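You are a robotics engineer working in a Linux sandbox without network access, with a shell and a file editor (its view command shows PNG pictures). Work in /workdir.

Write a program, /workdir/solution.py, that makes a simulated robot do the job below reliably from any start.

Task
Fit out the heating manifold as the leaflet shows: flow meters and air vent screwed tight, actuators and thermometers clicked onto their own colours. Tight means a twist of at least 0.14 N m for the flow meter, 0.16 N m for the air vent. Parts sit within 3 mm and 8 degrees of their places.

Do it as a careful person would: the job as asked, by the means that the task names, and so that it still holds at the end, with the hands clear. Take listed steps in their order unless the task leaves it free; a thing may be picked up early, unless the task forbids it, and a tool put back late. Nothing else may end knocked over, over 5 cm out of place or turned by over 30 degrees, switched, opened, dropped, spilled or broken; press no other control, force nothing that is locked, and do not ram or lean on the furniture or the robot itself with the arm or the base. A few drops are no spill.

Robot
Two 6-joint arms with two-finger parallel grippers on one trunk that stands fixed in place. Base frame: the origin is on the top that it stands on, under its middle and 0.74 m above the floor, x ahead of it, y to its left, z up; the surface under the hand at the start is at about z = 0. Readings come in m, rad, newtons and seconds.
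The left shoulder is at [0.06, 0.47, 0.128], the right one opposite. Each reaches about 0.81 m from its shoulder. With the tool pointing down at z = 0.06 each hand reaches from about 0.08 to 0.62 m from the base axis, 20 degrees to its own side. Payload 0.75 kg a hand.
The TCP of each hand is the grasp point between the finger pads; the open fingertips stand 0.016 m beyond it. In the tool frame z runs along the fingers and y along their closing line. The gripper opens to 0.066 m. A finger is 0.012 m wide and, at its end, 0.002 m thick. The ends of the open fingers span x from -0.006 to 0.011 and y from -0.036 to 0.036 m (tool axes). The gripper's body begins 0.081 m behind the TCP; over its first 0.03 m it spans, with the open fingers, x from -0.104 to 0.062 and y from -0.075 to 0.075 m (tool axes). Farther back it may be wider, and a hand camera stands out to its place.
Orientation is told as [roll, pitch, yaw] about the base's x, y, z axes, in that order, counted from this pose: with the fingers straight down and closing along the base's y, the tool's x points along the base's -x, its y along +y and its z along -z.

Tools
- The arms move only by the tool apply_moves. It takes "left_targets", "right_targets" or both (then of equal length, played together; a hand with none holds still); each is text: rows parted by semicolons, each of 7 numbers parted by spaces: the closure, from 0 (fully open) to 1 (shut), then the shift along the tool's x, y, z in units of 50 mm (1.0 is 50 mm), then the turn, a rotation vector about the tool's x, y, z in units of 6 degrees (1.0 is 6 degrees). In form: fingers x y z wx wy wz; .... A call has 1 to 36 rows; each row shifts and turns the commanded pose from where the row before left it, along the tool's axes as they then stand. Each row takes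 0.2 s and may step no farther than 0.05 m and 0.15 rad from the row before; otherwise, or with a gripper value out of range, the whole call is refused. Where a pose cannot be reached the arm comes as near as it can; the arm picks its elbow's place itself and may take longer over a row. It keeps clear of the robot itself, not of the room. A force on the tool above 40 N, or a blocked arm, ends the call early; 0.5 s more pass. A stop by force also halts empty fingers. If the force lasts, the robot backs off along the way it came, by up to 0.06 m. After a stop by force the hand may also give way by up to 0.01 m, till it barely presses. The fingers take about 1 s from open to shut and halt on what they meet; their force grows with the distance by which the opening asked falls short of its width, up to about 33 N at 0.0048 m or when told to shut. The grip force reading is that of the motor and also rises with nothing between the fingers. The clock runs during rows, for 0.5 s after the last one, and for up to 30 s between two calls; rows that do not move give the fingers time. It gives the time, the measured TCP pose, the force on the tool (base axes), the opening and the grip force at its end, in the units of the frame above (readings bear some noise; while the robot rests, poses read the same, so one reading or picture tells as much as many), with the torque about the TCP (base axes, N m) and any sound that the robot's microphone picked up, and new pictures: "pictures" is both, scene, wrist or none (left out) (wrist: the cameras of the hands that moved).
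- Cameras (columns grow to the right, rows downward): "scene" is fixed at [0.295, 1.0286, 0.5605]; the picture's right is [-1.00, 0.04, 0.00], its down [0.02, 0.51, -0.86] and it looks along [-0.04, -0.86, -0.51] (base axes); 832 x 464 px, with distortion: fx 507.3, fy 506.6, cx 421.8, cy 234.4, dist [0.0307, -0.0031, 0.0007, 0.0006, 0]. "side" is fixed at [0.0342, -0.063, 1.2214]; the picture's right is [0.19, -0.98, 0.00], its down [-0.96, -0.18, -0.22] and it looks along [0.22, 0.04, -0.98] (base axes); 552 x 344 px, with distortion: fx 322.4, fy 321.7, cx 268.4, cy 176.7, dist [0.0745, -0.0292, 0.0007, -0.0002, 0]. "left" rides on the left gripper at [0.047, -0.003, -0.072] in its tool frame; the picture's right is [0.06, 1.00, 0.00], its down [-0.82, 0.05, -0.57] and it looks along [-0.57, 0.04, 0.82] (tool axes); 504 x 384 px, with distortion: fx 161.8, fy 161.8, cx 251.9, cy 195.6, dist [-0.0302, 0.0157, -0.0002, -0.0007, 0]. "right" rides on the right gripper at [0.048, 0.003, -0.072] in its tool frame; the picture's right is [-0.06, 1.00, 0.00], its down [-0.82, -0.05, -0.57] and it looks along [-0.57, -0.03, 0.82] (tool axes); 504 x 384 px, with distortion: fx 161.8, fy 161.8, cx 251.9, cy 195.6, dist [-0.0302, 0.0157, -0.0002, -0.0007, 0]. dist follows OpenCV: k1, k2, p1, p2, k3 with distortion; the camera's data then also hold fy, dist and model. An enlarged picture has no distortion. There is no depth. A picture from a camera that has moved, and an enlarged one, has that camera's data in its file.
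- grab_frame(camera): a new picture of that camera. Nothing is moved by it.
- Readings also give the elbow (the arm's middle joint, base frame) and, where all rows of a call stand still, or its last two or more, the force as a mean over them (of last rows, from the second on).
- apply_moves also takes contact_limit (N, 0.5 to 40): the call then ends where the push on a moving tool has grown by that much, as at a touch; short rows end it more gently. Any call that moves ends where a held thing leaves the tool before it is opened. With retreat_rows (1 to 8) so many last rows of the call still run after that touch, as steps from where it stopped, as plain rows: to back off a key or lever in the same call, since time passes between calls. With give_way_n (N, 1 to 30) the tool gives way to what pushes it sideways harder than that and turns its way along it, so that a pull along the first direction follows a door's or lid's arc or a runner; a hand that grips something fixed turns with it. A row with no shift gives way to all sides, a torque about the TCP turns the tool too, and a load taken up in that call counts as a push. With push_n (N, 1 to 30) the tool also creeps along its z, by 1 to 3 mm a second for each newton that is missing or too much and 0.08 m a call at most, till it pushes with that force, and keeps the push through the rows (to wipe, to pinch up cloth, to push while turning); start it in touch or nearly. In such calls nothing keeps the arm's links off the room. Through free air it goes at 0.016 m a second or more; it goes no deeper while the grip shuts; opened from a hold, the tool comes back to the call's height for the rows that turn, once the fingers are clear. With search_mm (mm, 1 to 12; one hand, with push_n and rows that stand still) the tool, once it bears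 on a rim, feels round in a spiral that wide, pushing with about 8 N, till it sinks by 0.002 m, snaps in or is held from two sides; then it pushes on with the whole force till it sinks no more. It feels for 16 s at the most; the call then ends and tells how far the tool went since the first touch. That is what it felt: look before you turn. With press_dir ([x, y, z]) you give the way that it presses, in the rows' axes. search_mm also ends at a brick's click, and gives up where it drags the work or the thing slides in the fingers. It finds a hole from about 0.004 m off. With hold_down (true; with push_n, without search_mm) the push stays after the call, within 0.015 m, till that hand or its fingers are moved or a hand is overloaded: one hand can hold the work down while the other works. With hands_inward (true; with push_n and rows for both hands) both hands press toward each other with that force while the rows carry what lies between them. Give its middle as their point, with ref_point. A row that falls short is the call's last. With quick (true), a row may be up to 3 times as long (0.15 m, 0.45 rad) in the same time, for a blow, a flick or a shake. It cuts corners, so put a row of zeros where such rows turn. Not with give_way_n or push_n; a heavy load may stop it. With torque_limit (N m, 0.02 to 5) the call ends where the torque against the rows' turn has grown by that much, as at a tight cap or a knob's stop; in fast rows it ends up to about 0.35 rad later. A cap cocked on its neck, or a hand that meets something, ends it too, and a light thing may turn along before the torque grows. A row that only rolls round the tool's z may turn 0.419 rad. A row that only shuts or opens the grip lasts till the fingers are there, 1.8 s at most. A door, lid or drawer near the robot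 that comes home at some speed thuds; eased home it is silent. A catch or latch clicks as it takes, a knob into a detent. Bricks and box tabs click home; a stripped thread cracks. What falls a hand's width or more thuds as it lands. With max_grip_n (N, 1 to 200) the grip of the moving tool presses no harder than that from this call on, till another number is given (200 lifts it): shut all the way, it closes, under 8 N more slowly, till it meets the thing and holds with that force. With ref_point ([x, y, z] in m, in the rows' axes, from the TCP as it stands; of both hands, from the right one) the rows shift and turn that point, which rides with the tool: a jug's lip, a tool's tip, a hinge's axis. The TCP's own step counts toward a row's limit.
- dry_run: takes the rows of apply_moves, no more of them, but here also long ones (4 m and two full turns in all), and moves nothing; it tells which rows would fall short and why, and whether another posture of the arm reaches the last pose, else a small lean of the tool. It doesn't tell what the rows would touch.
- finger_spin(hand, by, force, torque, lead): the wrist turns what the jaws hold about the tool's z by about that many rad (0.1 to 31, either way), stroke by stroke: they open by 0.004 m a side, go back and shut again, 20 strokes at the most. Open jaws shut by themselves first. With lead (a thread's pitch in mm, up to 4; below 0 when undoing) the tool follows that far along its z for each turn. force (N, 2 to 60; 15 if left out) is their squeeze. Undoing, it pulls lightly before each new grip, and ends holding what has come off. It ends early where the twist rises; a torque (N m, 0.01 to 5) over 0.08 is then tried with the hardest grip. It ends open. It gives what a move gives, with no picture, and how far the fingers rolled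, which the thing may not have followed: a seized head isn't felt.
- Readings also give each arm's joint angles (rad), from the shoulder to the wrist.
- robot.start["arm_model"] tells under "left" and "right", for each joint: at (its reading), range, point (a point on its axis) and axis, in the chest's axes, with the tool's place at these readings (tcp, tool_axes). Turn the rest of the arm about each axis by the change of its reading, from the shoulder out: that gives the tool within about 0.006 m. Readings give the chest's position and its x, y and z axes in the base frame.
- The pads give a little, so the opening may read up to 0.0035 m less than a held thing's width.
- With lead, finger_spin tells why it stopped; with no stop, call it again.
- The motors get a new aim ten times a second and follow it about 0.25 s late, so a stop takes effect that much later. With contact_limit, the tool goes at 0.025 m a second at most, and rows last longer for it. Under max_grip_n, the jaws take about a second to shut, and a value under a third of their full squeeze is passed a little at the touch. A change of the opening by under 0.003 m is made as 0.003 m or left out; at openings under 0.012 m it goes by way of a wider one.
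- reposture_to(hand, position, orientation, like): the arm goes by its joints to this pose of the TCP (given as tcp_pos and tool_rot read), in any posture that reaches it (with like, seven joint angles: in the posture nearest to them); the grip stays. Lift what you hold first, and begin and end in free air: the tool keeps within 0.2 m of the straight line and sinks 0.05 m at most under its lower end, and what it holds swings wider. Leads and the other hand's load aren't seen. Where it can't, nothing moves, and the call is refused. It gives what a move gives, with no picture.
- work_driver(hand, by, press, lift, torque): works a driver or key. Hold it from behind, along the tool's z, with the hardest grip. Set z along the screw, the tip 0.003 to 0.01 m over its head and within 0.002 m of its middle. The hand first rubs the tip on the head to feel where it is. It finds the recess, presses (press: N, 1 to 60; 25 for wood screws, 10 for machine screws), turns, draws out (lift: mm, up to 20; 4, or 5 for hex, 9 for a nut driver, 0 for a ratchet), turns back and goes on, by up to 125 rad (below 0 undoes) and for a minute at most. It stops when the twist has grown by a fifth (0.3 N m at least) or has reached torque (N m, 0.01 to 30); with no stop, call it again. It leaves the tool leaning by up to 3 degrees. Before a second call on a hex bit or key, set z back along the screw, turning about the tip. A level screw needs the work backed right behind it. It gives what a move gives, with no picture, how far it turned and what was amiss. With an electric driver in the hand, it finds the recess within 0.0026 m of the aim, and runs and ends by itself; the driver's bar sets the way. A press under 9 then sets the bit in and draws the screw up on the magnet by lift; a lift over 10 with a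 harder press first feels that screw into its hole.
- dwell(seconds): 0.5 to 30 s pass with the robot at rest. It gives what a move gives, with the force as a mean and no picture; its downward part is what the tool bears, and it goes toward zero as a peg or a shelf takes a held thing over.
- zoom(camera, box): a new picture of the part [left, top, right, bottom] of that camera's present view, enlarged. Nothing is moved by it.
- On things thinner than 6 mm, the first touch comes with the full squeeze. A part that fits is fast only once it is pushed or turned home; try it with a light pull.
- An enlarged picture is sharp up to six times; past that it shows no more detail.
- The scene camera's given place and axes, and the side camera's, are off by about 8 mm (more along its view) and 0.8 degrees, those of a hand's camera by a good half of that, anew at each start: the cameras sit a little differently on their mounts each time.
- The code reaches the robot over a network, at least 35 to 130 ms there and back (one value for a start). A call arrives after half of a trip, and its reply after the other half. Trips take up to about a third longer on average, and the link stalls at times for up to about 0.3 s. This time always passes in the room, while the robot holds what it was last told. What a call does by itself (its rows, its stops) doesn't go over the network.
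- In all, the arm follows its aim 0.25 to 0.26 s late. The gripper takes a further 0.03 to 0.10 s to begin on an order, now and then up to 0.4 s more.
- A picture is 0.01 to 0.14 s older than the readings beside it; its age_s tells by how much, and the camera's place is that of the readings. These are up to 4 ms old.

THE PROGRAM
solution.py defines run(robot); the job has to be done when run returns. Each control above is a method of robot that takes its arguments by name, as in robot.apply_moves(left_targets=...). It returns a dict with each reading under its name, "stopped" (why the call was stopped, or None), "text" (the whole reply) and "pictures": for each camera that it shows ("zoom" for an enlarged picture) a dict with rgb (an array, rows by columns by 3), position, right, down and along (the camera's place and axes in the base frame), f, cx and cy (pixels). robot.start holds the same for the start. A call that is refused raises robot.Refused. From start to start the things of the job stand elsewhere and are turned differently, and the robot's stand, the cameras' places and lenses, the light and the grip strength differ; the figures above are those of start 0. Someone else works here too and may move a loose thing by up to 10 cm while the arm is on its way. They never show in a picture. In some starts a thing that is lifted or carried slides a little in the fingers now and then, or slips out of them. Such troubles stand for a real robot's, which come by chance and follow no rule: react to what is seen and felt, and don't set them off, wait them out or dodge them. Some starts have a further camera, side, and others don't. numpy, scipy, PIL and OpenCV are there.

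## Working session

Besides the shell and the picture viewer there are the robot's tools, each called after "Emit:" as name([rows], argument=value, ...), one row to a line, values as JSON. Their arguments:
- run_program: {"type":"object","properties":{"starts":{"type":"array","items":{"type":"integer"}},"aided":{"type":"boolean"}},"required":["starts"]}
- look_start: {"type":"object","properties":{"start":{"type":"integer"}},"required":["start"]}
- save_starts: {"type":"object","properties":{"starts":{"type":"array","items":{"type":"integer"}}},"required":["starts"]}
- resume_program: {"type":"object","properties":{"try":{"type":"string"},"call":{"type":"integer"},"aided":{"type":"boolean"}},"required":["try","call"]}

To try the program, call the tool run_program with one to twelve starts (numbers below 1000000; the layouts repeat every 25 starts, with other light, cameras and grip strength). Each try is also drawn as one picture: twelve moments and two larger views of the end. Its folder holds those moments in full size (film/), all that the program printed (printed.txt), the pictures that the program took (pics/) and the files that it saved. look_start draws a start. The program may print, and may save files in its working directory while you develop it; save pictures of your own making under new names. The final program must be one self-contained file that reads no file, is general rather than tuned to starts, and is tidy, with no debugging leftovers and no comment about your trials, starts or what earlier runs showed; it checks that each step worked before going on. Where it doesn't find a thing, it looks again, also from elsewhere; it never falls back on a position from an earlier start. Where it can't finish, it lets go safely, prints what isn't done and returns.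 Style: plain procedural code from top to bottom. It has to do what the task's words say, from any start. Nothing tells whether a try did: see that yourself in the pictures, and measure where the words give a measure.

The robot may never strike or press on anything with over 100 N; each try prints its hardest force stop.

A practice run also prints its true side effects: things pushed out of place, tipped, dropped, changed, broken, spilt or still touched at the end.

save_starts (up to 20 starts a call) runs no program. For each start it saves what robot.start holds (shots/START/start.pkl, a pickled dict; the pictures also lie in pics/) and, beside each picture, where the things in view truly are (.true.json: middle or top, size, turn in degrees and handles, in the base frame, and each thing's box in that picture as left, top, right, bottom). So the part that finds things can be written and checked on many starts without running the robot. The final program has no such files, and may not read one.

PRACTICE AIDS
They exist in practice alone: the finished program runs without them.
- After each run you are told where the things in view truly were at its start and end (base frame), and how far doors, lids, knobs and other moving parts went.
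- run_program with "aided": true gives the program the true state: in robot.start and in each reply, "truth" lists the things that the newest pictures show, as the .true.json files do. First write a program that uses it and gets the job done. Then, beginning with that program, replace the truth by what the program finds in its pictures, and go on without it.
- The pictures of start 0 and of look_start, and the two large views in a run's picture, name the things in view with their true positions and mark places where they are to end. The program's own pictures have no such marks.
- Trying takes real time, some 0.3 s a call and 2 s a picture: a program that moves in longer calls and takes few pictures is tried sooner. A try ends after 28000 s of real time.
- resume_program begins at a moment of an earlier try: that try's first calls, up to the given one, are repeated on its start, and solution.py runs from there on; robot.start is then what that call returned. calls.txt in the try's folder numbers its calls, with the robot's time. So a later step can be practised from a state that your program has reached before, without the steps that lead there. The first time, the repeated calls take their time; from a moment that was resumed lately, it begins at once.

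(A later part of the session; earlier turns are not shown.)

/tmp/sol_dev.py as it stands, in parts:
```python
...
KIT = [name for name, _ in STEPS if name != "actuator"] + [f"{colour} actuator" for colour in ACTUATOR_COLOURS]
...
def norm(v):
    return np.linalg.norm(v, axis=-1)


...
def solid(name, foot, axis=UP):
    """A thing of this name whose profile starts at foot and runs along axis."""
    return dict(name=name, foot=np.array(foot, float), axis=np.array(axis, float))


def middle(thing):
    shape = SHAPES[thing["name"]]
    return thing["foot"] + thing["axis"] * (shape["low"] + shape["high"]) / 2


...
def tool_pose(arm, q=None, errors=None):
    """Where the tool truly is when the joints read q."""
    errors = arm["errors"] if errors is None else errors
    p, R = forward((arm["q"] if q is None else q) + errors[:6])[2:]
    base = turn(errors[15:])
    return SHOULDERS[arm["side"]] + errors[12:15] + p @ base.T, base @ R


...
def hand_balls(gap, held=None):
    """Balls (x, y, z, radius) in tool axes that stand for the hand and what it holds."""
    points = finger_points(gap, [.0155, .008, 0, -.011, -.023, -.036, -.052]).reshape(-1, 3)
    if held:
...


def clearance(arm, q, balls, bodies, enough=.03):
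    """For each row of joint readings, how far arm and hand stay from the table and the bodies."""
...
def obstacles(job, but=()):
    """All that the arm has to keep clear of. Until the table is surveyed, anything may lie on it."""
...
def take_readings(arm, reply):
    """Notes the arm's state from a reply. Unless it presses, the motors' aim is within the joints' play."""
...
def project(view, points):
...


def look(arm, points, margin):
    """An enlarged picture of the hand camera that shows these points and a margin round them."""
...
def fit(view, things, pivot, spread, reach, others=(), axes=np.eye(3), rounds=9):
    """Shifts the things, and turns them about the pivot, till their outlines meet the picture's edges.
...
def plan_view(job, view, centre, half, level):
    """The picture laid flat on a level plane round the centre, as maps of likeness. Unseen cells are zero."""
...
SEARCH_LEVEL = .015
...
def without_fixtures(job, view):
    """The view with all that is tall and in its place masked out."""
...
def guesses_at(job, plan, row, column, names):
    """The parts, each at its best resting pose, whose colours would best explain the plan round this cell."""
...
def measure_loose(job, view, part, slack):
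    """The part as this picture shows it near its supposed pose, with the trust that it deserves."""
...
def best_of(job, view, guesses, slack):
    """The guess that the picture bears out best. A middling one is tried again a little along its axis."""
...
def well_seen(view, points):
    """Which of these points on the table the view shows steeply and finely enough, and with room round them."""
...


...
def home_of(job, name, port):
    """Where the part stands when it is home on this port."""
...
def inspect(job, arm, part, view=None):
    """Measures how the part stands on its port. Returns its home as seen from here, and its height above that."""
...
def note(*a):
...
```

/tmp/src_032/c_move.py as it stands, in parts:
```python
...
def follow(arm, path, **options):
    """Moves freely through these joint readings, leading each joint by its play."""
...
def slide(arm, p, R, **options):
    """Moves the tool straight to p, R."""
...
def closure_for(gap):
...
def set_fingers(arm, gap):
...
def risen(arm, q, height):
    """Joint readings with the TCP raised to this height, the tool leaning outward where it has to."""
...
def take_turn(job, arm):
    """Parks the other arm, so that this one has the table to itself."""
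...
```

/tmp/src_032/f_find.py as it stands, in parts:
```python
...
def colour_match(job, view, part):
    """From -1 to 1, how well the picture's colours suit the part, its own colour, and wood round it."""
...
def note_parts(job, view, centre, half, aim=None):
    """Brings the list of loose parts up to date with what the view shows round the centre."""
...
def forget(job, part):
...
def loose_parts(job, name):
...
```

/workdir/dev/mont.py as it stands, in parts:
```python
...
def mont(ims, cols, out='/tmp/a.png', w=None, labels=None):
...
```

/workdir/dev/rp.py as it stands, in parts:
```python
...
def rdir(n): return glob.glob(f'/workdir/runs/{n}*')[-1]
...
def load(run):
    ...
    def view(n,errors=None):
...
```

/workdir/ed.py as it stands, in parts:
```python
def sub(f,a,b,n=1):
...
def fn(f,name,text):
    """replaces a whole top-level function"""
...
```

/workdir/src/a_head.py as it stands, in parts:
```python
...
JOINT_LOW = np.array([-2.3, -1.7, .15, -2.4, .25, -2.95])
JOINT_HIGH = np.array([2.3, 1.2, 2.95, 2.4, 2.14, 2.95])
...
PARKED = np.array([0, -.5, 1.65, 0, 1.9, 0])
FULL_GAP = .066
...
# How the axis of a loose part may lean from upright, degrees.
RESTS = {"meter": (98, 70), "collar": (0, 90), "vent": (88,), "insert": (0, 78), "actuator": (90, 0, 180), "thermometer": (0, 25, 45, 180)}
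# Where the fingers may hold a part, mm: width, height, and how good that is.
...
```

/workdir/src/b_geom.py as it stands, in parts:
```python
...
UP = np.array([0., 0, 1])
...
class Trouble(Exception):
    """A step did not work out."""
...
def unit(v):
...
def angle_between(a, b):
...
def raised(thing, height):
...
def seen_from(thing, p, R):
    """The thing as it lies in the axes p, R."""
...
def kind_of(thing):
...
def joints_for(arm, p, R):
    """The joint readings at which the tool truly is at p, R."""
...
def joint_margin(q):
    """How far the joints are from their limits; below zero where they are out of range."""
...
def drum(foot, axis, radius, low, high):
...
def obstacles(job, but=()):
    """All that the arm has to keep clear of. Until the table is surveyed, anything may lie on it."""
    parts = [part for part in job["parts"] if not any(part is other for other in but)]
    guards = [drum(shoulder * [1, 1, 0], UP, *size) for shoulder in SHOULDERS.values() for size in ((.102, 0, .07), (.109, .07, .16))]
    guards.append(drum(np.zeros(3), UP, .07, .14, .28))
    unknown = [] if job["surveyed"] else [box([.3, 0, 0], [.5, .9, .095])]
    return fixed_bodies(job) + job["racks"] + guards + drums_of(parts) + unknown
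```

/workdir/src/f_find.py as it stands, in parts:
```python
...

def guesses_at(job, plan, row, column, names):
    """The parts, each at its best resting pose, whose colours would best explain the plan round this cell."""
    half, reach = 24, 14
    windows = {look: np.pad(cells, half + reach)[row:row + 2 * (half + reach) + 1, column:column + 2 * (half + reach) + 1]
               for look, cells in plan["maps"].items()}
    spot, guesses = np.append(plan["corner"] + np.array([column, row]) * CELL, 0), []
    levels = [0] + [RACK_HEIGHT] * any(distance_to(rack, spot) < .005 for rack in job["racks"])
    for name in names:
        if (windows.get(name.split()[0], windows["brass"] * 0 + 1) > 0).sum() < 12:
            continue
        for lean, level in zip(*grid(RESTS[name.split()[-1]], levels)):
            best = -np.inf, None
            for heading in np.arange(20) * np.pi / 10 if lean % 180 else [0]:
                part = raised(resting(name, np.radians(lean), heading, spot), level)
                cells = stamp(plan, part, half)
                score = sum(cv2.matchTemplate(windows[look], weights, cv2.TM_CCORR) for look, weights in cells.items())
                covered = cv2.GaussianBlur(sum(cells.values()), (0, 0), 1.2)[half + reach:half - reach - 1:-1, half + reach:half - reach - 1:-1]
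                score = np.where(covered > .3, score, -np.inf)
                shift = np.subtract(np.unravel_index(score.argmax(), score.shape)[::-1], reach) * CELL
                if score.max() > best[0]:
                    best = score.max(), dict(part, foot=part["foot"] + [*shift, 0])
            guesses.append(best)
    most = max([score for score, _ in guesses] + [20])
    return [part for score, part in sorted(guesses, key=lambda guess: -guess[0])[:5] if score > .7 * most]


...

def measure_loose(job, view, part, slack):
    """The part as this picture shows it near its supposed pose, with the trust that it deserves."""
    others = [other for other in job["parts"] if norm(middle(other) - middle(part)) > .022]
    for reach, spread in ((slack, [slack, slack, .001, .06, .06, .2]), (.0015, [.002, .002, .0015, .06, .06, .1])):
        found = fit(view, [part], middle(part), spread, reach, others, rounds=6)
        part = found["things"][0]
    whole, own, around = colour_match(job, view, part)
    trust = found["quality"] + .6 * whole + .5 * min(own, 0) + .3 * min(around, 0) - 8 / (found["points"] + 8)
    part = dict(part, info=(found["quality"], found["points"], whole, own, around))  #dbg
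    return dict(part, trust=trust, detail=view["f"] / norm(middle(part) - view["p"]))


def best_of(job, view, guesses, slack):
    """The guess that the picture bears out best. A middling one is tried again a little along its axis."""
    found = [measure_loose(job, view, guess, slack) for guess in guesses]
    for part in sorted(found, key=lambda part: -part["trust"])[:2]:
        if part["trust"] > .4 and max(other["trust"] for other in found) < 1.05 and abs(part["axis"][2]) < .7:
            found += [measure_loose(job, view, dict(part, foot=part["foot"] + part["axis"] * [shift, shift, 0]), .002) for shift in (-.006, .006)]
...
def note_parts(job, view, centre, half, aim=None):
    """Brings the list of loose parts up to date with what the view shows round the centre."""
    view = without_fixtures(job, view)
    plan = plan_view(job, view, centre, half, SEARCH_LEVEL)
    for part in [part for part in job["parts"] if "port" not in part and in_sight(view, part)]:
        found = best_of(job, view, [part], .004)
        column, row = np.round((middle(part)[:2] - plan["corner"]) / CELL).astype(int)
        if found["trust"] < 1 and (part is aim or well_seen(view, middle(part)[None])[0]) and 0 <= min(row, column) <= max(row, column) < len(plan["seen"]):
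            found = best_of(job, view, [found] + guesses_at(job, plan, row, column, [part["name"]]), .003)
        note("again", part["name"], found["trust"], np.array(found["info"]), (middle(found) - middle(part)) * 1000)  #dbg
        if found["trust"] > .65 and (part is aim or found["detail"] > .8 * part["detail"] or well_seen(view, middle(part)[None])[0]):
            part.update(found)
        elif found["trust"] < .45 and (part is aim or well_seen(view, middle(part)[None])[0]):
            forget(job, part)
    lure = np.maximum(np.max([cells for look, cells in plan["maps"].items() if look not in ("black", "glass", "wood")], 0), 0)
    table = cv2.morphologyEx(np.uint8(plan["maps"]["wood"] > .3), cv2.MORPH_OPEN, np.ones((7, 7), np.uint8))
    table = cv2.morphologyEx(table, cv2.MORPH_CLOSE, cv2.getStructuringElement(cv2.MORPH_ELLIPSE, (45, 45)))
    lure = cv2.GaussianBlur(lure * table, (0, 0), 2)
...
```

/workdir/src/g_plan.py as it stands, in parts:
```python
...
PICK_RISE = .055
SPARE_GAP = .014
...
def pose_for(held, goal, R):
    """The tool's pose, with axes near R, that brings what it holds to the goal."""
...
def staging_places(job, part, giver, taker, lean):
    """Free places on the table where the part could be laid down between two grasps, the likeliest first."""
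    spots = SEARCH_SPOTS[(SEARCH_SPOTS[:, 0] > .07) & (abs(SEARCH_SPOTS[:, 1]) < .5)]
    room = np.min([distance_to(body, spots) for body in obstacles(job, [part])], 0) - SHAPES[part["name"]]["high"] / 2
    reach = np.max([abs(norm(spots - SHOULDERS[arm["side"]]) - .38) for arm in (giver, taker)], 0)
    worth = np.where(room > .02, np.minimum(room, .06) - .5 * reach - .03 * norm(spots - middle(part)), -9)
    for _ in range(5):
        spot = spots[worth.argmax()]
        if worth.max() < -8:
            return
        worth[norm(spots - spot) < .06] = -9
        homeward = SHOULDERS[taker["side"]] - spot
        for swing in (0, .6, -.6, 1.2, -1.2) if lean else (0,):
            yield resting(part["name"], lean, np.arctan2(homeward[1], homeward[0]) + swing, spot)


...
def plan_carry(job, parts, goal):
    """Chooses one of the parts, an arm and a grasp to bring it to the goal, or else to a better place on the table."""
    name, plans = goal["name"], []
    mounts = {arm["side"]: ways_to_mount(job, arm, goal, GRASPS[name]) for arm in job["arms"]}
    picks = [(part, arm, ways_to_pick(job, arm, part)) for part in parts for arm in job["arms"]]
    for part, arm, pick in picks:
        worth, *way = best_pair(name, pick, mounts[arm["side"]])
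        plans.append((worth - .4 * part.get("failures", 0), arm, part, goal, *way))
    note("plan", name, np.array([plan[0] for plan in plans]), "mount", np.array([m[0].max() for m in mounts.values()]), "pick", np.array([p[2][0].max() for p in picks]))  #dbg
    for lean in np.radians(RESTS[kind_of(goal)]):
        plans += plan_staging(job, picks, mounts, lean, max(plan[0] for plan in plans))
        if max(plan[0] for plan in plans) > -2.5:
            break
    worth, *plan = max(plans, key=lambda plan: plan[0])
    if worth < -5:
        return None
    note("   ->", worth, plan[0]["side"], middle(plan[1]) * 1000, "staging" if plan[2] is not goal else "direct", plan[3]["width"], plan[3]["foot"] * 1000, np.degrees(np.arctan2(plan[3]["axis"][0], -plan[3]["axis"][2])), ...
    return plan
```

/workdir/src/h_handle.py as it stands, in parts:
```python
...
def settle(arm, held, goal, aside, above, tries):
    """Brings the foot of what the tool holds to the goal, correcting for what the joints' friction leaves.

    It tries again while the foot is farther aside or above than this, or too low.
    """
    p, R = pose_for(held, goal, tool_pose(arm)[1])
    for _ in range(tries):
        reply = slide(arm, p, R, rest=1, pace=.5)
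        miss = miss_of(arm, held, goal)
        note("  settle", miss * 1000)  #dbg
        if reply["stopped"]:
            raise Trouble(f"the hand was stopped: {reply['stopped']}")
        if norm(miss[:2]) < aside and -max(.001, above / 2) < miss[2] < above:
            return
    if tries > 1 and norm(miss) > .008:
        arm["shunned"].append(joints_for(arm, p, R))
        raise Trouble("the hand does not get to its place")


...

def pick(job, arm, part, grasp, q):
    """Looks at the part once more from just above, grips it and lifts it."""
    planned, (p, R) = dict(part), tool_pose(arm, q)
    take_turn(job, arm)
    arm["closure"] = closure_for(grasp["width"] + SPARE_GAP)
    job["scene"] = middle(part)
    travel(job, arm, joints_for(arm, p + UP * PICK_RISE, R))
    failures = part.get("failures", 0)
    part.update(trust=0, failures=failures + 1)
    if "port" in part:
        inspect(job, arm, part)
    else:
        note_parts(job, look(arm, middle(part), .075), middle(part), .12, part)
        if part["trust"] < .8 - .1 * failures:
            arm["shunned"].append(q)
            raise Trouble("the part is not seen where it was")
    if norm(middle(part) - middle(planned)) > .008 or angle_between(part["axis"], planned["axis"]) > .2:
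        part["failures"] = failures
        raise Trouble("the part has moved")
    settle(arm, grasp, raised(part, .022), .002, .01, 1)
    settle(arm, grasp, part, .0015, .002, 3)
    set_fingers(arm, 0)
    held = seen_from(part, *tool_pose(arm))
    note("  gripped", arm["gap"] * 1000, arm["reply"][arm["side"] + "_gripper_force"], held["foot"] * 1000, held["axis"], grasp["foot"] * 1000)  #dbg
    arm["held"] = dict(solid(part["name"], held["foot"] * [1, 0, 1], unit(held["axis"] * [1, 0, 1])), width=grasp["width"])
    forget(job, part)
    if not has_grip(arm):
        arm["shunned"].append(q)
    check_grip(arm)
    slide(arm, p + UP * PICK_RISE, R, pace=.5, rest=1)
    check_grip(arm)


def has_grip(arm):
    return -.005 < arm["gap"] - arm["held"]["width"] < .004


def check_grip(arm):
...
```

```bash
cd /workdir; grep -h "yellow" runs/033_start34/out.txt | grep "found\|again" | head -12 | cut -c1-130; cat > /tmp/t.py <<'E'
run='033_start34'; calls,views,view=load(run); job=pickle.load(open(rdir(run)+'/job_292.pkl','rb'))
T=np.array([.32,-.562,.02]); fs=[]
print([(p['name'],middle(p),p['trust']) for p in job['parts'] if norm(middle(p)-T)<.08])
for n in sorted(views):
    if n<50 or n>292: continue
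    arm,v=view(n)
    if well_seen(v,T[None])[0] and len(fs)<4:
        u=np.int32(project(v,T)); im=np.pad(v['rgb'][...,::-1],((70,70),(70,70),(0,0)))[u[1]:u[1]+140,u[0]:u[0]+140]
        cv2.imwrite(f'/tmp/m{len(fs)}.png',im); fs.append(f'/tmp/m{len(fs)}.png')
        v=without_fixtures(job,v); plan=plan_view(job,v,T,.1,SEARCH_LEVEL); c=len(plan['seen'])//2
        print(n,job['wood'],{k:int((m[c-25:c+25,c-25:c+25]>0).sum()) for k,m in plan['maps'].items()})
        for g in guesses_at(job,plan,c,c,[n for n in dict.fromkeys(KIT)]):
            f=measure_loose(job,v,g,.003); print('   ',f['name'],'%.2f'%f['trust'],np.array(f['info']),middle(f))
mont(fs,4,w=400)
E
./rx /tmp/t.py
```

```text
[861] found yellow actuator 0.210 [ 0.21 17.    0.78 -0.3   0.3 ] [-64.02 158.24  20.01] [-0.04  1.   -0.  ]
[861] found yellow actuator 0.148 [ 0.18 19.    0.74 -0.36  0.17] [-63.34 159.75  19.66] [ 0.01  1.   -0.01]
[2293] found yellow actuator 1.331 [ 0.87 88.    0.9   0.87  0.74] [ 319.62 -560.83   21.07] [0.93 0.36 0.01]
[2346] again yellow actuator 1.417 [  0.89 294.     0.92   0.92   0.69] [0.64 0.42 1.61]
[('green actuator', array([ 0.32, -0.56,  0.02]), np.float64(1.18688004793022))]
61 [0.16 0.24 5.28] {'brass': 191, 'white': 518, 'grey': 517, 'glass': 599, 'black': 66, 'red': 0, 'blue': 0, 'green': 81, 'yellow': 116, 'orange': 5, 'wood': 1722}
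    yellow actuator 1.22 [ 0.81 86.    0.83  0.69  0.45] [ 0.32 -0.56  0.02]
    green actuator 0.87 [ 0.81 86.    0.61 -0.45  0.45] [ 0.32 -0.56  0.02]
243 [0.16 0.24 5.21] {'brass': 145, 'white': 468, 'grey': 470, 'glass': 519, 'black': 29, 'red': 0, 'blue': 0, 'green': 9, 'yellow': 123, 'orange': 8, 'wood': 1533}
    yellow actuator 1.28 [ 0.82 93.    0.91  0.89  0.52] [ 0.32 -0.56  0.02]
251 [0.17 0.25 5.22] {'brass': 115, 'white': 557, 'grey': 566, 'glass': 602, 'black': 84, 'red': 0, 'blue': 1, 'green': 46, 'yellow': 84, 'orange': 1, 'wood': 1226}
    yellow actuator 1.23 [ 0.77 77.    0.91  0.83  0.82] [ 0.32 -0.56  0.02]
    green actuator 0.84 [ 0.77 77.    0.74 -0.56  0.82] [ 0.32 -0.56  0.02]
255 [0.17 0.26 5.25] {'brass': 139, 'white': 610, 'grey': 712, 'glass': 723, 'black': 170, 'red': 0, 'blue': 1, 'green': 78, 'yellow': 95, 'orange': 0, 'wood': 1633}
    yellow actuator 1.08 [ 0.66 76.    0.86  0.66  0.7 ] [ 0.32 -0.56  0.02]
    green actuator 0.83 [ 0.66 76.    0.75 -0.39  0.7 ] [ 0.32 -0.56  0.02]
```

View /tmp/a.png

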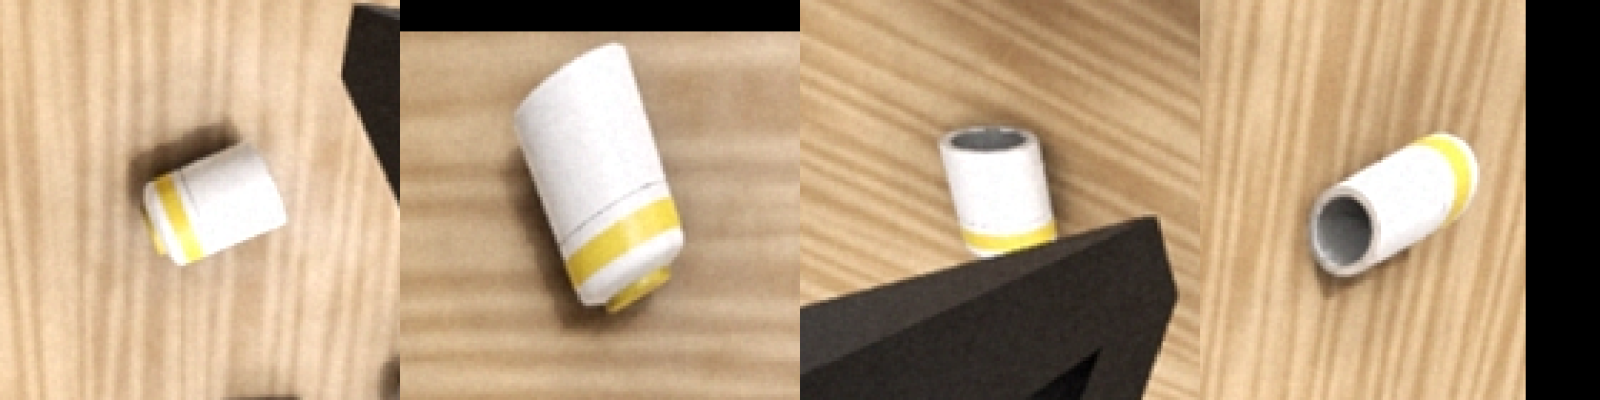

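```bash
cd /workdir; grep -h "green" runs/033_start34/out.txt | grep "found\|again" | head -7 | cut -c1-130; echo; X="saved|again (gre|yel|ora|val|blue)|settle|push|home|inspect" ./lg 033_start32 696 790 190
```

```text
[55] found green actuator 0.781 [ 0.55 24.    0.91  0.   -0.2 ] [ 208.42 -432.58   19.08] [ 0.7  -0.72 -0.02]
[57] found green actuator 0.985 [ 0.63 39.    0.88  0.    0.57] [ 320.53 -559.7    19.7 ] [0.94 0.34 0.04]
[59] again green actuator 0.075 [ 0.37 96.    0.35 -0.87  0.14] [-4.82 -1.76  0.22]
[59] again green actuator 1.223 [ 0.96 19.    0.94  0.    0.77] [-0.69 -2.07  0.29]
[61] again green actuator 0.866 [ 0.81 86.    0.61 -0.45  0.45] [-1.6   1.43  0.43]
[63] again green actuator -1.000 [0. 0. 0. 0. 0.] [0. 0. 0.]
[65] again green actuator -1.000 [0.   0.   0.   0.   0.34] [0. 0. 0.]

[696] > apply_moves {} heard: snap
[700] ===== red thermometer 9 t 1317.300 
[700] plan red thermometer [3.03 -9. ] mount [2. 1.4] pick [2. -1.]
[700] -> 3.030 left [460.16 135.56 15.78] direct 0.037 [4.74 0. 25.82] -7.500 [0. 0. 1.] [382.4 139.86 79.36]
[703] again red thermometer 1.439 [0.96 139. 0.89 0.9 0.63] [0.02 -0.09 0.12]
[707] gripped 0.000 25.600 [4.72 -0.51 28.06] [-0.13 0. -0.99] [4.74 0. 25.82]
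[707] ===== red thermometer 9 t 1335.800 the part is not in the fingers as it should be
[712] again air vent -0.472 [0.13 65. -0.82 0. 0.36] [-2.6 -1.91 -0.21]
[712] found red thermometer 1.210 [0.86 37. 0.89 0.93 0.77] [475.19 222.38 13.81] [0. 0.04 -1. ]
[712] ===== red thermometer 9 t 1344.000 
[712] plan red thermometer [-9. -9.] mount [2. 1.4] pick [1.24 -1. ]
[712] -> -3.558 left [475.19 222.38 13.81] staging 0.037 [14.78 0. -5.66] -142.500 [-0. 0. -1.] [460. 420. 28.3]
[714] again red thermometer 1.299 [0.84 88. 0.9 0.94 0.78] [-0.64 0.29 1.21]
[717] gripped 35.200 33.000 [14.43 0.6 -5.39] [-0.61 0.01 0.79] [14.78 0. -5.66]
[720] held 0.887 0.950 188 [0.03 0.45 0.42] [0.71 -1.52 0.55]
[726] ===== red thermometer 9 t 1373.900 
[726] plan red thermometer [-9. -9.] mount [2. 1.4] pick [1.29 -1. ]
[726] -> -3.552 left [460. 420. 14.15] staging 0.037 [14.78 0. -5.66] -142.500 [-0. 0. -1.] [460. 420. 28.3]
[728] again red thermometer 1.307 [0.84 88. 0.91 0.95 0.8 ] [2.43 -0.49 0.87]
[731] gripped 35.200 32.900 [13.72 2.55 -6.65] [-0.61 0. 0.79] [14.78 0. -5.66]
[734] held 0.895 0.954 187 [0.07 0.36 0.76] [0.34 -2.13 0.26]
[740] ===== red thermometer 9 t 1395.800 
[740] plan red thermometer [-9. -9.] mount [2. 1.4] pick [1.29 -1. ]
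[740] -> -3.552 left [460. 420. 14.15] staging 0.037 [14.78 0. -5.66] -142.500 [-0. 0. -1.] [460. 420. 28.3]
[742] again red thermometer 1.325 [0.85 102. 0.91 0.94 0.8 ] [0.61 0.23 0.64]
[745] gripped 35.200 32.800 [13.13 1.65 -6.07] [-0.61 0. 0.79] [14.78 0. -5.66]
[748] held 0.884 0.956 187 [0.39 0.54 0.35] [0.9 -1.64 0.69]
[754] ===== red thermometer 9 t 1417.500 
[754] plan red thermometer [-9. -9.] mount [2. 1.4] pick [1.29 -1. ]
[754] -> -3.552 left [460. 420. 14.15] staging 0.037 [14.78 0. -5.66] -142.500 [-0. 0. -1.] [460. 420. 28.3]
[756] again red thermometer 1.312 [0.84 102. 0.91 0.94 0.8 ] [1.47 -0.99 0.53]
[759] gripped 35.000 33.400 [15.69 -2.77 -4.99] [-0.62 0. 0.79] [14.78 0. -5.66]
[762] held 0.904 0.954 225 [0.47 0.19 0.79] [-0.23 -2.46 -0.18]
[770] ===== red thermometer 9 t 1442.100 
[770] plan red thermometer [-9. -9.] mount [2. 1.4] pick [1.29 -1. ]
[770] -> -3.552 left [460. 420. 14.15] staging 0.037 [14.78 0. -5.66] -142.500 [-0. 0. -1.] [460. 420. 28.3]
[772] again red thermometer 1.313 [0.84 102. 0.9 0.94 0.8 ] [1.96 -0.47 0.58]
[775] gripped 35.000 32.800 [13.71 0.24 -5.56] [-0.61 0. 0.79] [14.78 0. -5.66]
[778] held 0.901 0.952 190 [1.18 0.39 1.06] [0.27 -1.59 0.21]
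[785] ===== red thermometer 9 t 1465.300 
[785] plan red thermometer [-9. -9.] mount [2. 1.4] pick [1.29 -1. ]
[785] -> -3.552 left [460. 420. 14.15] staging 0.037 [14.78 0. -5.66] -142.500 [-0. 0. -1.] [460. 420. 28.3]
[787] again red thermometer 1.322 [0.86 102. 0.89 0.92 0.79] [-1.9 -1.2 0.51]
[790] gripped 35.000 32.700 [13.36 1.1 -6.43] [-0.61 0. 0.79] [14.78 0. -5.66]
```

```bash
cd /workdir; X="saved|again (gre|yel|ora|red|blue)|settle|push|home|inspect|plan|t [0-9.]+ $|-1.000" ./lg 033_start27 596 696 170; cat > /tmp/t.py <<'E'
run='033_start27'; calls,views,view=load(run); fs=[]
for n in (602,608,611,614,617,623,629,632,642):
    if n not in views: continue
    arm,v=view(n); cv2.imwrite(f'/tmp/m{len(fs)}.png',v['rgb'][...,::-1]); fs.append(f'/tmp/m{len(fs)}.png')
mont(fs,5,w=380)
E
./rx /tmp/t.py
```

```text
[599] again valve insert 0.218 [0.23 110. 0.09 0. 0.59] [-3.69 -15.65 -0.49]
[599] found valve insert 1.065 [0.78 66. 0.65 0. 0.49] [377.48 -249.64 14.72] [0.03 -0.02 1. ]
[599] ===== valve insert 7 t 1114.200 no grasp brings the valve insert to its place
[600] -> 2.197 right [377.48 -249.64 14.72] direct 0.019 [12. 0. 28.32] -30.000 [0. 0. 1.] [270.51 -129.75 79.23]
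[602] again valve insert 0.942 [0.59 43. 0.85 0. 0.79] [-0.07 19.53 -4.14]
[602] ===== valve insert 7 t 1123.100 the part has moved
[605] again valve insert 0.867 [0.55 52. 0.74 0. 0.5 ] [-1.69 -7.57 -0.2 ]
[605] ===== valve insert 7 t 1129.100 no grasp brings the valve insert to its place
[606] -> 2.056 right [375.71 -237.69 10.39] direct 0.019 [14.18 0. 26.87] -37.500 [0. 0. 1.] [270.51 -129.75 79.23]
[608] again valve insert 1.156 [0.79 106. 0.72 0. 0.74] [2.58 -12.15 4.82]
[608] ===== valve insert 7 t 1140.500 the part has moved
[609] -> 2.195 right [378.3 -249.84 15.21] direct 0.019 [12. 0. 28.32] -30.000 [0. 0. 1.] [270.51 -129.75 79.23]
[611] again valve insert 0.913 [0.53 48. 0.88 0. 0.78] [2.82 18.09 -4.82]
[611] ===== valve insert 7 t 1150.500 the part has moved
[612] -> 1.712 right [381.11 -231.76 10.39] direct 0.019 [18.26 0. 27.26] -45.000 [0. 0. 1.] [270.51 -129.75 79.23]
[614] again valve insert 0.282 [0.23 168. 0.15 0. 0.74] [-4.12 -15.41 -0.73]
[614] found valve insert 1.097 [0.75 105. 0.7 0. 0.73] [377.59 -249.55 14.85] [0.02 -0.02 1. ]
[614] ===== valve insert 7 t 1160.500 the part is not seen where it was
[615] -> 2.183 right [377.59 -249.55 14.85] direct 0.019 [12. 0. 28.32] -30.000 [0. 0. 1.] [270.51 -129.75 79.23]
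[617] again valve insert 0.993 [0.62 47. 0.87 0. 0.79] [3.54 18.44 -4.46]
[617] ===== valve insert 7 t 1170.500 the part has moved
[620] again valve insert 0.307 [0.27 110. 0.17 0. 0.61] [-4.14 -15.79 -0.82]
[620] found valve insert 1.165 [0.83 58. 0.76 0. 0.64] [377.77 -249.64 14.66] [-0.01 -0. 1. ]
[620] ===== valve insert 7 t 1180.200 no grasp brings the valve insert to its place
[621] -> 2.190 right [377.77 -249.64 14.66] direct 0.019 [12. 0. 28.32] -30.000 [0. 0. 1.] [270.51 -129.75 79.23]
[623] again valve insert 0.921 [0.55 43. 0.88 0. 0.79] [2.7 18.8 -4.48]
[623] ===== valve insert 7 t 1190.600 the part has moved
[626] again valve insert 0.768 [0.47 48. 0.73 0. 0.43] [-4.3 -6.68 -0.25]
[626] ===== valve insert 7 t 1196.800 no grasp brings the valve insert to its place
[627] -> 1.827 right [376.18 -237.52 9.93] direct 0.019 [21.92 0. 22.5 ] -60.000 [0. 0. 1.] [270.51 -129.75 79.23]
[629] again valve insert 1.032 [0.72 103. 0.64 0. 0.79] [1.72 -12.41 5.22]
[629] ===== valve insert 7 t 1208.400 the part has moved
[630] -> 2.164 right [377.9 -249.93 15.15] direct 0.019 [14.18 0. 26.87] -37.500 [0. 0. 1.] [270.51 -129.75 79.23]
[632] again valve insert 0.939 [0.58 41. 0.86 0. 0.8 ] [2.46 20.87 -5.1 ]
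[632] ===== valve insert 7 t 1219.000 the part has moved
[633] -> 1.056 right [380.35 -229.07 10.06] direct 0.019 [-14.26 0. 27.26] 45.000 [0. 0. 1.] [270.51 -129.75 79.23]
[635] again valve insert 0.918 [0.56 46. 0.84 0. 0.79] [-2.67 -0.68 0.45]
[639] gripped 15.200 33.100 [-13.08 0.35 28.13] [0.71 -0. -0.71] [-14.26 0. 27.26]
[642] held 0.291 0.498 203 [4.76 -0.4 -2.53] [0.34 -2.29 0.34]
[642] ===== valve insert 7 t 1241.300 the part is not seen in the fingers
[664] found valve insert 0.986 [0.75 66. 0.57 0. 0.65] [154.96 -125.49 9.83] [-0.94 -0.3 0.16]
[664] -> 2.040 right [154.96 -125.49 9.83] direct 0.019 [14.18 0. 26.87] -37.500 [0. 0. 1.] [270.51 -129.75 79.23]
[666] again valve insert 1.028 [0.73 168. 0.58 0. 0.76] [0.38 0.57 -0.29]
[669] > apply_moves {} stopped in row 3 (right hand): the force on the tool passed its limit at 56 N (the readings are from after the stop)
[669] ===== valve insert 7 t 1283.300 the hand was stopped: stopped in row 3 (right hand): the force on the tool passed its limit at 56 N (the readings are from after the
[670] -> 1.577 right [155.33 -124.93 9.54] direct 0.019 [16.14 0. 25.14] -45.000 [0. 0. 1.] [270.51 -129.75 79.23]
[672] again valve insert 1.024 [0.73 168. 0.57 0. 0.76] [0.14 -0.12 -0.5 ]
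[675] gripped 17.400 32.800 [17.36 -0.39 25.15] [-0.71 -0.01 -0.71] [16.14 0. 25.14]
[678] held 0.815 0.900 248 [0.42 0.22 -0.55] [-0.33 0.42 0.32]
[681] above -0.4,-0.3,13.2 t0.4 Fz4
[692] -> 2.831 right [219.99 -768.73 19.64] direct 0.039 [26.04 0. 29.04] -45.000 [0. 0. 1.] [271.28 35.25 80.93]
[695] ===== blue actuator 4 t 1335.400 the part is not seen where it was
[696] -> 2.823 right [396.33 -578.05 21.12] direct 0.039 [28.97 0. 25.7 ] -52.500 [0. 0. 1.] [271.28 35.25 80.93]
```

View /tmp/a.png

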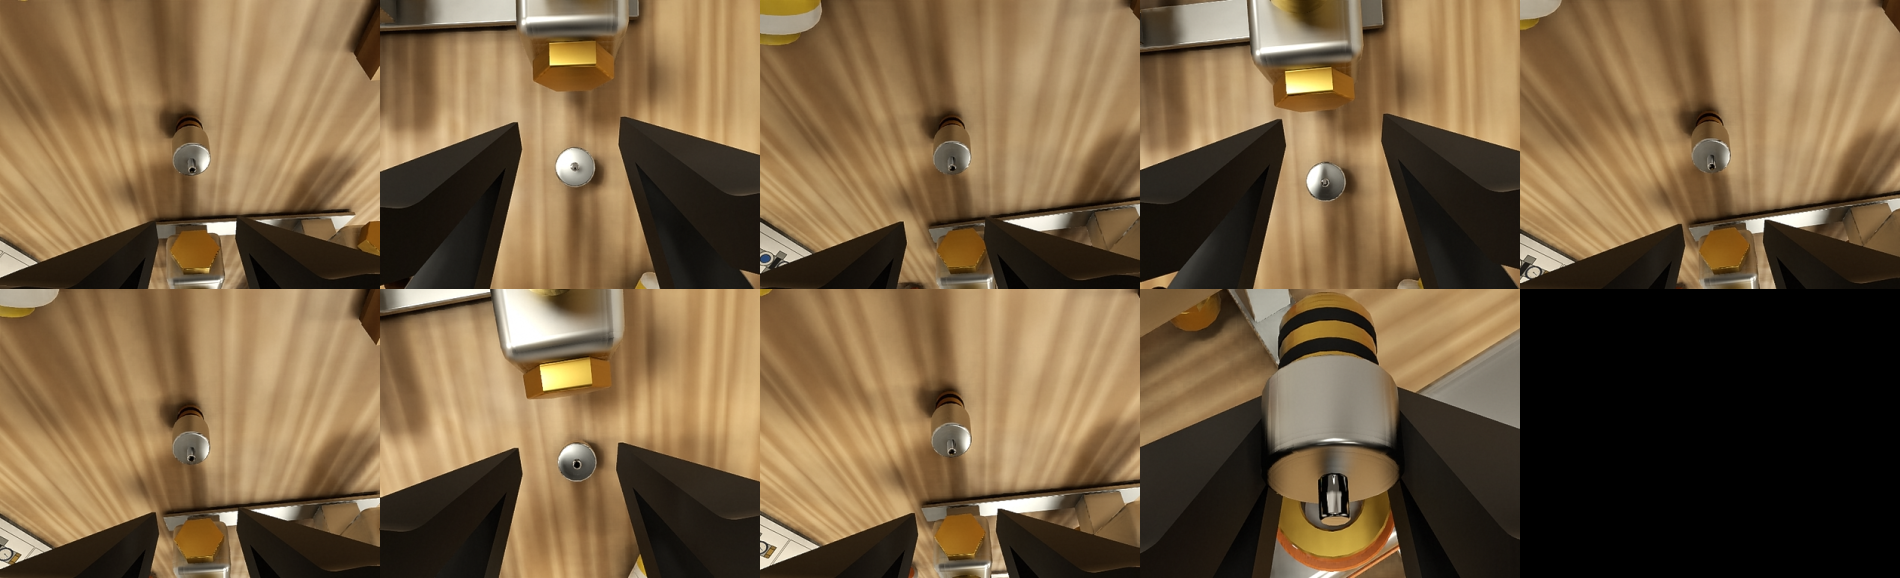

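```bash
cd /workdir; X="saved|again" ./lg 033_start27 666 669 200; cat > /tmp/t.py <<'E'
run='033_start27'; calls,views,view=load(run); job=pickle.load(open(rdir(run)+'/job_600.pkl','rb')); job['parts']=[p for p in job['parts'] if p['name']!='valve insert']
for n in (599,602,605,608,611,617,626,632,635):
    arm,v=view(n); v=without_fixtures(job,v); f=best_of(job,v,[solid('valve insert',[.3775,-.2497,0])],.004); print(n,'%.2f'%f['trust'],np.array(f['info']),middle(f)*1e3,f['axis'])
for n in (666,667,668,669):
    r=calls[n][2]; print(n,r['right_tcp_pos'] if 'right_tcp_pos' in r else '',r.get('right_contact_force'),r.get('right_finger_gap'))
job=pickle.load(open(rdir(run)+'/job_664.pkl','rb')); arm,v=view(666); cv2.imwrite('/tmp/m0.png',v['rgb'][...,::-1])
for n in (668,669):
    take_readings(arm,calls[n][2]); bodies=obstacles(job); C=[clearance(arm,arm['q'][None],hand_balls(arm['gap']),[b])[0] for b in bodies]
    print(n,tool_pose(arm)[0],tool_pose(arm)[1][:,2],[(round(C[i],4),bodies[i]['centre'],bodies[i]['half']) for i in np.argsort(C)[:3]])
print(job['manifold'][0])
arm,v=view(672); cv2.imwrite('/tmp/m1.png',v['rgb'][...,::-1]); mont(['/tmp/m0.png','/tmp/m1.png'],2,w=600)
E
./rx /tmp/t.py
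```

```text
[667] settle [0.55 -0.14 0.64]
[668] settle [-0.05 4.2 9.93]
[669] > apply_moves {} stopped in row 3 (right hand): the force on the tool passed its limit at 56 N (the readings are from after the stop)
[669] settle [-0.01 4.09 8.9 ]
[669] ===== valve insert 7 t 1283.300 the hand was stopped: stopped in row 3 (right hand): the force on the tool passed its limit at 56 N (the readings are from after the stop)
599 1.07 [ 0.78 66.    0.65  0.    0.55] [ 377.49 -249.65   14.73] [ 0.03 -0.02  1.  ]
602 0.85 [ 0.74 91.    0.33  0.    0.68] [ 377.59 -248.22   15.46] [ 0.02 -0.04  1.  ]
605 1.12 [ 0.77 79.    0.74  0.    0.57] [ 377.35 -248.68   15.61] [ 0.   -0.02  1.  ]
608 1.13 [  0.77 106.     0.72   0.     0.74] [ 378.31 -249.83   15.27] [-0.04  0.02  1.  ]
611 0.95 [ 0.77 93.    0.43  0.    0.69] [ 378.03 -248.36   15.84] [ 0.01 -0.06  1.  ]
617 0.87 [ 0.73 97.    0.37  0.    0.67] [ 377.92 -248.46   15.61] [ 0.01 -0.04  1.  ]
626 1.13 [ 0.79 79.    0.73  0.    0.59] [ 377.84 -248.67   15.71] [-0.   -0.04  1.  ]
632 0.92 [ 0.79 92.    0.33  0.    0.69] [ 377.97 -248.7    15.59] [ 0.   -0.04  1.  ]
635 1.04 [  0.8  101.     0.51   0.     0.65] [ 377.8  -248.19   15.43] [-0.01  0.    1.  ]
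666  None None
667 [0.1344, -0.1188, 0.0429] [0.5, 1.2, 3.9] 0.0332
668 [0.1331, -0.1149, 0.0294] [2.4, -11.6, 35.0] 0.0332
669 [0.1332, -0.115, 0.0285] [0.2, -1.1, 2.2] 0.0332
668 [ 0.14 -0.13  0.02] [ 0.76  0.24 -0.61] [(np.float64(0.002), array([0.  , 0.  , 0.04]), array([0.06, 0.04])), (np.float64(0.002), array([0. , 0. , 0.1]), array([0.04, 0.1 ])), (np.float64(0.002), array([ 0.72, -0.07,  0.07]), array([0.1 , 0.23, 0.15]))]
669 [ 0.14 -0.13  0.02] [ 0.75  0.23 -0.61] [(np.float64(0.0018), array([0.  , 0.  , 0.04]), array([0.06, 0.04])), (np.float64(0.0018), array([0. , 0. , 0.1]), array([0.04, 0.1 ])), (np.float64(0.0018), array([ 0.72, -0.07,  0.07]), array([0.1 , 0.23, 0.15]))]
[ 0.33 -0.05  0.09]
```

View /tmp/a.png

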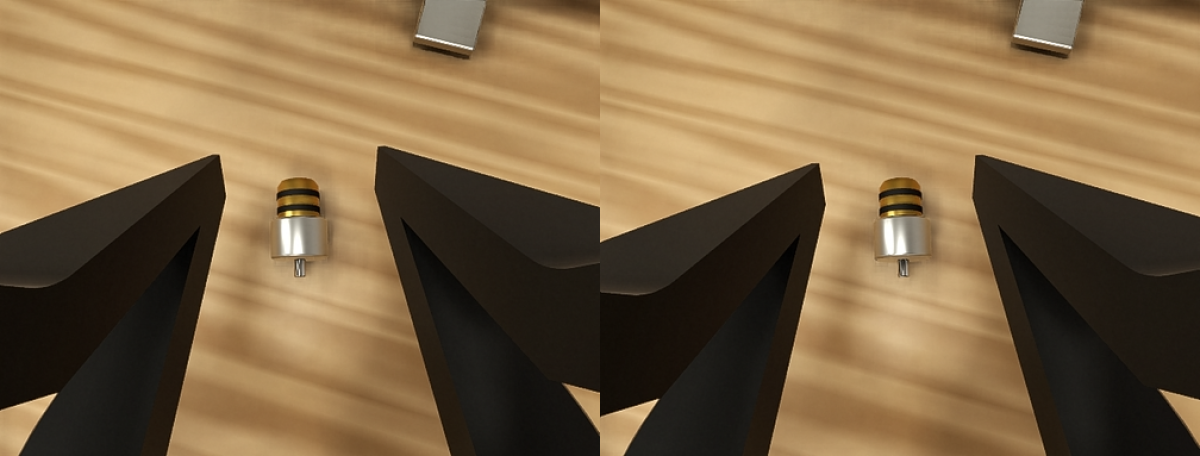

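```bash
cd /workdir; cat > /tmp/e.py <<'E'
from ed import *
sub('b_geom.py','''    guards.append(drum(np.zeros(3), UP, .07, .14, .28))
''','')
sub('a_head.py','''RESTS = {"meter": (98, 70), "collar": (0, 90), "vent": (88,), "insert": (0, 78), "actuator": (90, 0, 180), "thermometer": (0, 25, 45, 180)}''',
'''RESTS = {"meter": (98, 70), "collar": (0, 90), "vent": (88,), "insert": (0, 78, 90), "actuator": (90, 0, 180),
         "thermometer": (0, 45, 90, 25, 180)}''')
fn('c_move.py','travel','''def leeway(arm, way, balls, bodies):
    """By how much a way through these joint readings has more room than wanted. Near its ends less will do."""
    samples = np.vstack([np.linspace(a, b, 2 + int((abs(b - a) * [25, 25, 25, 10, 10, 6]).max())) for a, b in zip(way, way[1:])])
    room = clearance(arm, samples, balls, bodies)
    from_ends = np.array([abs(samples - end).max(1) for end in (way[0], way[-1])]).T
    return (room - np.minimum((room[[0, -1]] - .003 + from_ends * .06).min(1), .025)).min()


def find_way(job, arm, goal):
    """A way to the goal that keeps clear of everything known, and its leeway. Where no plain way does, the best is bent at random."""
    bodies, balls = obstacles(job), hand_balls(max(arm["gap"], FULL_GAP * (1 - arm["closure"])), arm["held"])
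    plain, chance = [(0, 0), (.13, 0), (.2, 0), (.27, 0), (.33, 0), (.27, .5), (.33, 1)], np.random.default_rng(0)
    best, most = None, -np.inf
    for k in range(200):
        if k < len(plain):
            height, home = plain[k]
            first, last = risen(arm, arm["q"], height), risen(arm, goal, height)
            between = (first + last) / 2
            between[1:5] += home * (PARKED - between)[1:5]
            way = np.array([arm["q"], first, between, last, goal])
        else:
            way, bent = best.copy(), chance.random(3) < .5
            way[1:4][bent] = np.clip(way[1:4][bent] + chance.normal(0, .1, 6), JOINT_LOW + .03, JOINT_HIGH - .03)
        spare = leeway(arm, way, balls, bodies) if k < len(plain) or joint_margin(way[1:4]).min() > -.06 else -1
        if spare > most:
            best, most = way, spare
        if most >= (0 if k < len(plain) - 1 else -.005):
            break
    return best, most


def travel(job, arm, goal, rest=2):
    """Takes the arm to these joint readings, slowly if the way is tight."""
    if joint_margin(goal) < -.06:
        raise Trouble("a pose is out of reach")
    way, spare = find_way(job, arm, goal)
    if spare < -.018:
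        arm["shunned"].append(goal)
        raise Trouble("no clear way")
    path = [b for a, b in zip(way, way[1:]) if abs(b - a).max() > 1e-4] or [goal]
    reply = follow(arm, path, pace=.4 if spare < -.005 else .7 if arm["held"] else 1, rest=rest)
    if reply["stopped"]:
        arm["shunned"].append(goal)
        raise Trouble(f"the arm was stopped on its way: {reply['stopped']}")
    if abs(arm["q"] - goal).max() > .03:
        follow(arm, [goal], rest=rest)
''')
sub('g_plan.py','''- .5 * reach - .03 * norm(spots - middle(part)), -9)''','''- .5 * reach - .03 * norm(spots - middle(part)), -9)
    worth -= .3 * np.maximum(.2 - norm(spots), 0)''')
sub('g_plan.py','''worth - .4 * part.get("failures", 0), arm''','''worth - .4 * part.get("failures", 0) - max(.9 - part.get("trust", 1), 0), arm''')
fn('f_find.py','measure_loose','''def measure_loose(job, view, part, slack):
    """The part as this picture shows it near its supposed pose, with the trust that it deserves.

    Of parts that differ only in colour it is the one that all pictures so far speak for.
    """
    others = [other for other in job["parts"] if norm(middle(other) - middle(part)) > .022]
    for reach, spread in ((slack, [slack, slack, .001, .06, .06, .2]), (.0015, [.002, .002, .0015, .06, .06, .1])):
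        found = fit(view, [part], middle(part), spread, reach, others, rounds=6)
        part = found["things"][0]
    matches = {name: colour_match(job, view, dict(part, name=name)) for name in dict.fromkeys(KIT) if name.endswith(kind_of(part))}
    votes = {name: part.get("votes", {part["name"]: .1}).get(name, 0) + match[1] for name, match in matches.items()}
    name = max(votes, key=votes.get)
    whole, own, around = matches[name]
    trust = found["quality"] + .6 * whole + .5 * min(own, 0) + .3 * min(around, 0) - 8 / (found["points"] + 8)
    part = dict(part, info=(found["quality"], found["points"], whole, own, around))  #dbg
    return dict(part, name=name, votes=votes, trust=trust, detail=view["f"] / norm(middle(part) - view["p"]))
''')
sub('f_find.py','if name.endswith(kind_of(part))}','if name.split()[-1] == kind_of(part)}')
sub('f_find.py','''def guesses_at(job, plan, row, column, names):
    """The parts, each at its best resting pose, whose colours would best explain the plan round this cell."""''',
'''def guesses_at(job, plan, row, column, names, slack=0):
    """The parts, each at its best resting pose, whose colours would best explain the plan within slack cells of this one."""''')
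sub('f_find.py','''                covered = cv2.GaussianBlur(sum(cells.values()), (0, 0), 1.2)[half + reach:half - reach - 1:-1, half + reach:half - reach - 1:-1]
                score = np.where(covered > .3, score, -np.inf)''',
'''                covered = cv2.dilate(cv2.GaussianBlur(sum(cells.values()), (0, 0), 1.2), np.ones((2 * slack + 1,) * 2))
                score = np.where(covered[::-1, ::-1][half - reach:half + reach + 1, half - reach:half + reach + 1] > .3, score, -np.inf)''')
sub('f_find.py','''            found = best_of(job, view, [found] + guesses_at(job, plan, row, column, [part["name"]]), .003)
''','''            fresh = best_of(job, view, guesses_at(job, plan, row, column, [part["name"]], 6), .003)
            found = fresh if fresh["trust"] > found["trust"] + .15 * (found["trust"] > .65) else found
''')
fn('h_handle.py','pick','''def pick(job, arm, part, grasp, q):
    """Looks at the part once more from just above, grips it and lifts it."""
    planned, (p, R) = dict(part), tool_pose(arm, q)
    take_turn(job, arm)
    arm["closure"] = closure_for(grasp["width"] + SPARE_GAP)
    job["scene"] = middle(part)
    travel(job, arm, joints_for(arm, p + UP * PICK_RISE, R))
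    failures = part.get("failures", 0)
    part.update(trust=0, failures=failures + 1)
    if "port" in part:
        inspect(job, arm, part)
    else:
        note_parts(job, look(arm, middle(part), .075), middle(part), .12, part)
        if part["trust"] < .8 - .1 * failures:
            arm["shunned"].append(q)
            raise Trouble("the part is not seen where it was")
    poses = np.array([q, joints_for(arm, *pose_for(grasp, part, R))])
    before, now = clearance(arm, poses, hand_balls(grasp["width"] + SPARE_GAP), obstacles(job, [part]))
    if (part["name"] != planned["name"] or norm(middle(part) - middle(planned)) > .008
            or angle_between(part["axis"], planned["axis"]) > .12 or not now > min(before, .004) - .003):
        part["failures"] = failures + .3
        raise Trouble("the part does not lie as it was thought to")
    settle(arm, grasp, raised(part, .022), .002, .01, 1)
    settle(arm, grasp, part, .0015, .002, 3)
    set_fingers(arm, 0)
    held = seen_from(part, *tool_pose(arm))
    note("  gripped", arm["gap"] * 1000, arm["reply"][arm["side"] + "_gripper_force"], held["foot"] * 1000, held["axis"], grasp["foot"] * 1000)  #dbg
    arm["held"] = dict(solid(part["name"], held["foot"] * [1, 0, 1], unit(held["axis"] * [1, 0, 1])), width=grasp["width"])
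    forget(job, part)
    if not has_grip(arm):
        arm["shunned"].append(q)
        arm["held"] = None
        raise Trouble("the fingers do not find the part")
    slide(arm, p + UP * PICK_RISE, R, pace=.5, rest=1)
    check_grip(arm)
''')
sub('h_handle.py','return -.005 < arm["gap"]','return -.0036 < arm["gap"]')
sub('h_handle.py','''        if reply["stopped"]:
            raise Trouble(f"the hand was stopped: {reply['stopped']}")
''','''        if reply["stopped"] or (miss[2] > .003 and reply[arm["side"] + "_contact_force"][2] > 25):
            arm["shunned"].append(arm["q"])
            raise Trouble("the hand has met something")
''')
E
PYTHONPATH=. python3 /tmp/e.py; grep -h gripped runs/03[023]*/out.txt | awk '{print int($3*2)/2}' | sort -n | uniq -c | awk '{printf "%s:%s ",$2,$1}'; echo
cat > /tmp/t.py <<'E'
import re
def why(run,n):
    job=pickle.load(open(rdir(run)+f'/job_{n}.pkl','rb'))
    l=[l for l in open(rdir(run)+'/out.txt') if l.startswith(f'[{n}] =====')][-1].split('=====')[1].split(' t ')[0].split()
    name,port=' '.join(l[:-1]),int(l[-1])
    arm,part,place,grasp,q,qp=plan_carry(job,loose_parts(job,name),home_of(job,name,port))
    p,R=tool_pose(arm,q); goal=joints_for(arm,p+UP*PICK_RISE,R); arm['closure']=closure_for(grasp['width']+SPARE_GAP)
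    t=time.time(); print(run,n,find_way(job,arm,goal)[1],time.time()-t)
ob=obstacles
why('033_start36',303)
obstacles=lambda job,but=(): ob(job,but)+[drum(np.zeros(3), UP, .07, .14, .28)]
why('033_start36',303); why('033_start34',410); obstacles=ob
run='033_start27'; calls,views,view=load(run)
for j,n in ((600,602),(603,605),(609,611),(612,614),(615,617),(624,626),(630,632)):
    job=pickle.load(open(rdir(run)+f'/job_{j}.pkl','rb')); p=loose_parts(job,'valve insert')[0]; b=middle(p); arm,v=view(n); note_parts(job,v,b,.12,p); print(n,b*1e3,[(middle(x)*1e3,round(x['trust'],2)) for x in loose_parts(job,'valve insert')])
run='033_start34'; calls,views,view=load(run); job=pickle.load(open(rdir(run)+'/job_292.pkl','rb')); job['parts']=[]
for n in (55,57,59,61):
    note_parts(job,view(n)[1],np.array([.3,-.5,0]),.3); print(n,[(x['name'],np.int32(middle(x)[:2]*1e3)) for x in job['parts'] if 'actu' in x['name']])
E
./rx /tmp/t.py
```

```text
0:1 12.5:12 15:1 17:54 17.5:37 23:64 23.5:64 26:39 26.5:48 27:3 29.5:9 30:13 30.5:3 35:61 35.5:1 36.5:2 37:15 37.5:23 38:52 
033_start36 303 0.0049999999999999975 0.02748870849609375
033_start36 303 -0.0038263855339571128 0.09065961837768555
033_start34 410 -0.001459891240152944 0.269956111907959
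602 [ 377.48 -249.64   14.72] [(array([ 377.56, -247.67,   14.61]), np.float64(0.88))]
605 [ 377.41 -230.11   10.59] [(array([ 377.29, -248.75,   15.75]), np.float64(1.09))]
611 [ 378.3  -249.84   15.21] [(array([ 378.08, -248.09,   15.38]), np.float64(0.95))]
614 [ 381.11 -231.76   10.39] [(array([ 377.62, -249.58,   14.8 ]), np.float64(1.1))]
617 [ 377.59 -249.55   14.85] [(array([ 377.99, -248.04,   14.86]), np.float64(0.87))]
626 [ 380.48 -230.84   10.18] [(array([ 377.58, -249.  ,   15.8 ]), np.float64(1.12))]
632 [ 377.9  -249.93   15.15] [(array([ 380.35, -229.07,   10.06]), np.float64(0.94))]
55 [('orange actuator', array([  63, -252], dtype=int32)), ('green actuator', array([ 208, -432], dtype=int32))]
57 [('orange actuator', array([  63, -252], dtype=int32)), ('green actuator', array([ 208, -432], dtype=int32)), ('green actuator', array([ 320, -559], dtype=int32))]
59 [('orange actuator', array([  63, -252], dtype=int32)), ('green actuator', array([ 319, -561], dtype=int32)), ('blue actuator', array([ 199, -435], dtype=int32))]
61 [('orange actuator', array([  63, -252], dtype=int32)), ('yellow actuator', array([ 318, -560], dtype=int32)), ('blue actuator', array([ 199, -435], dtype=int32))]
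```

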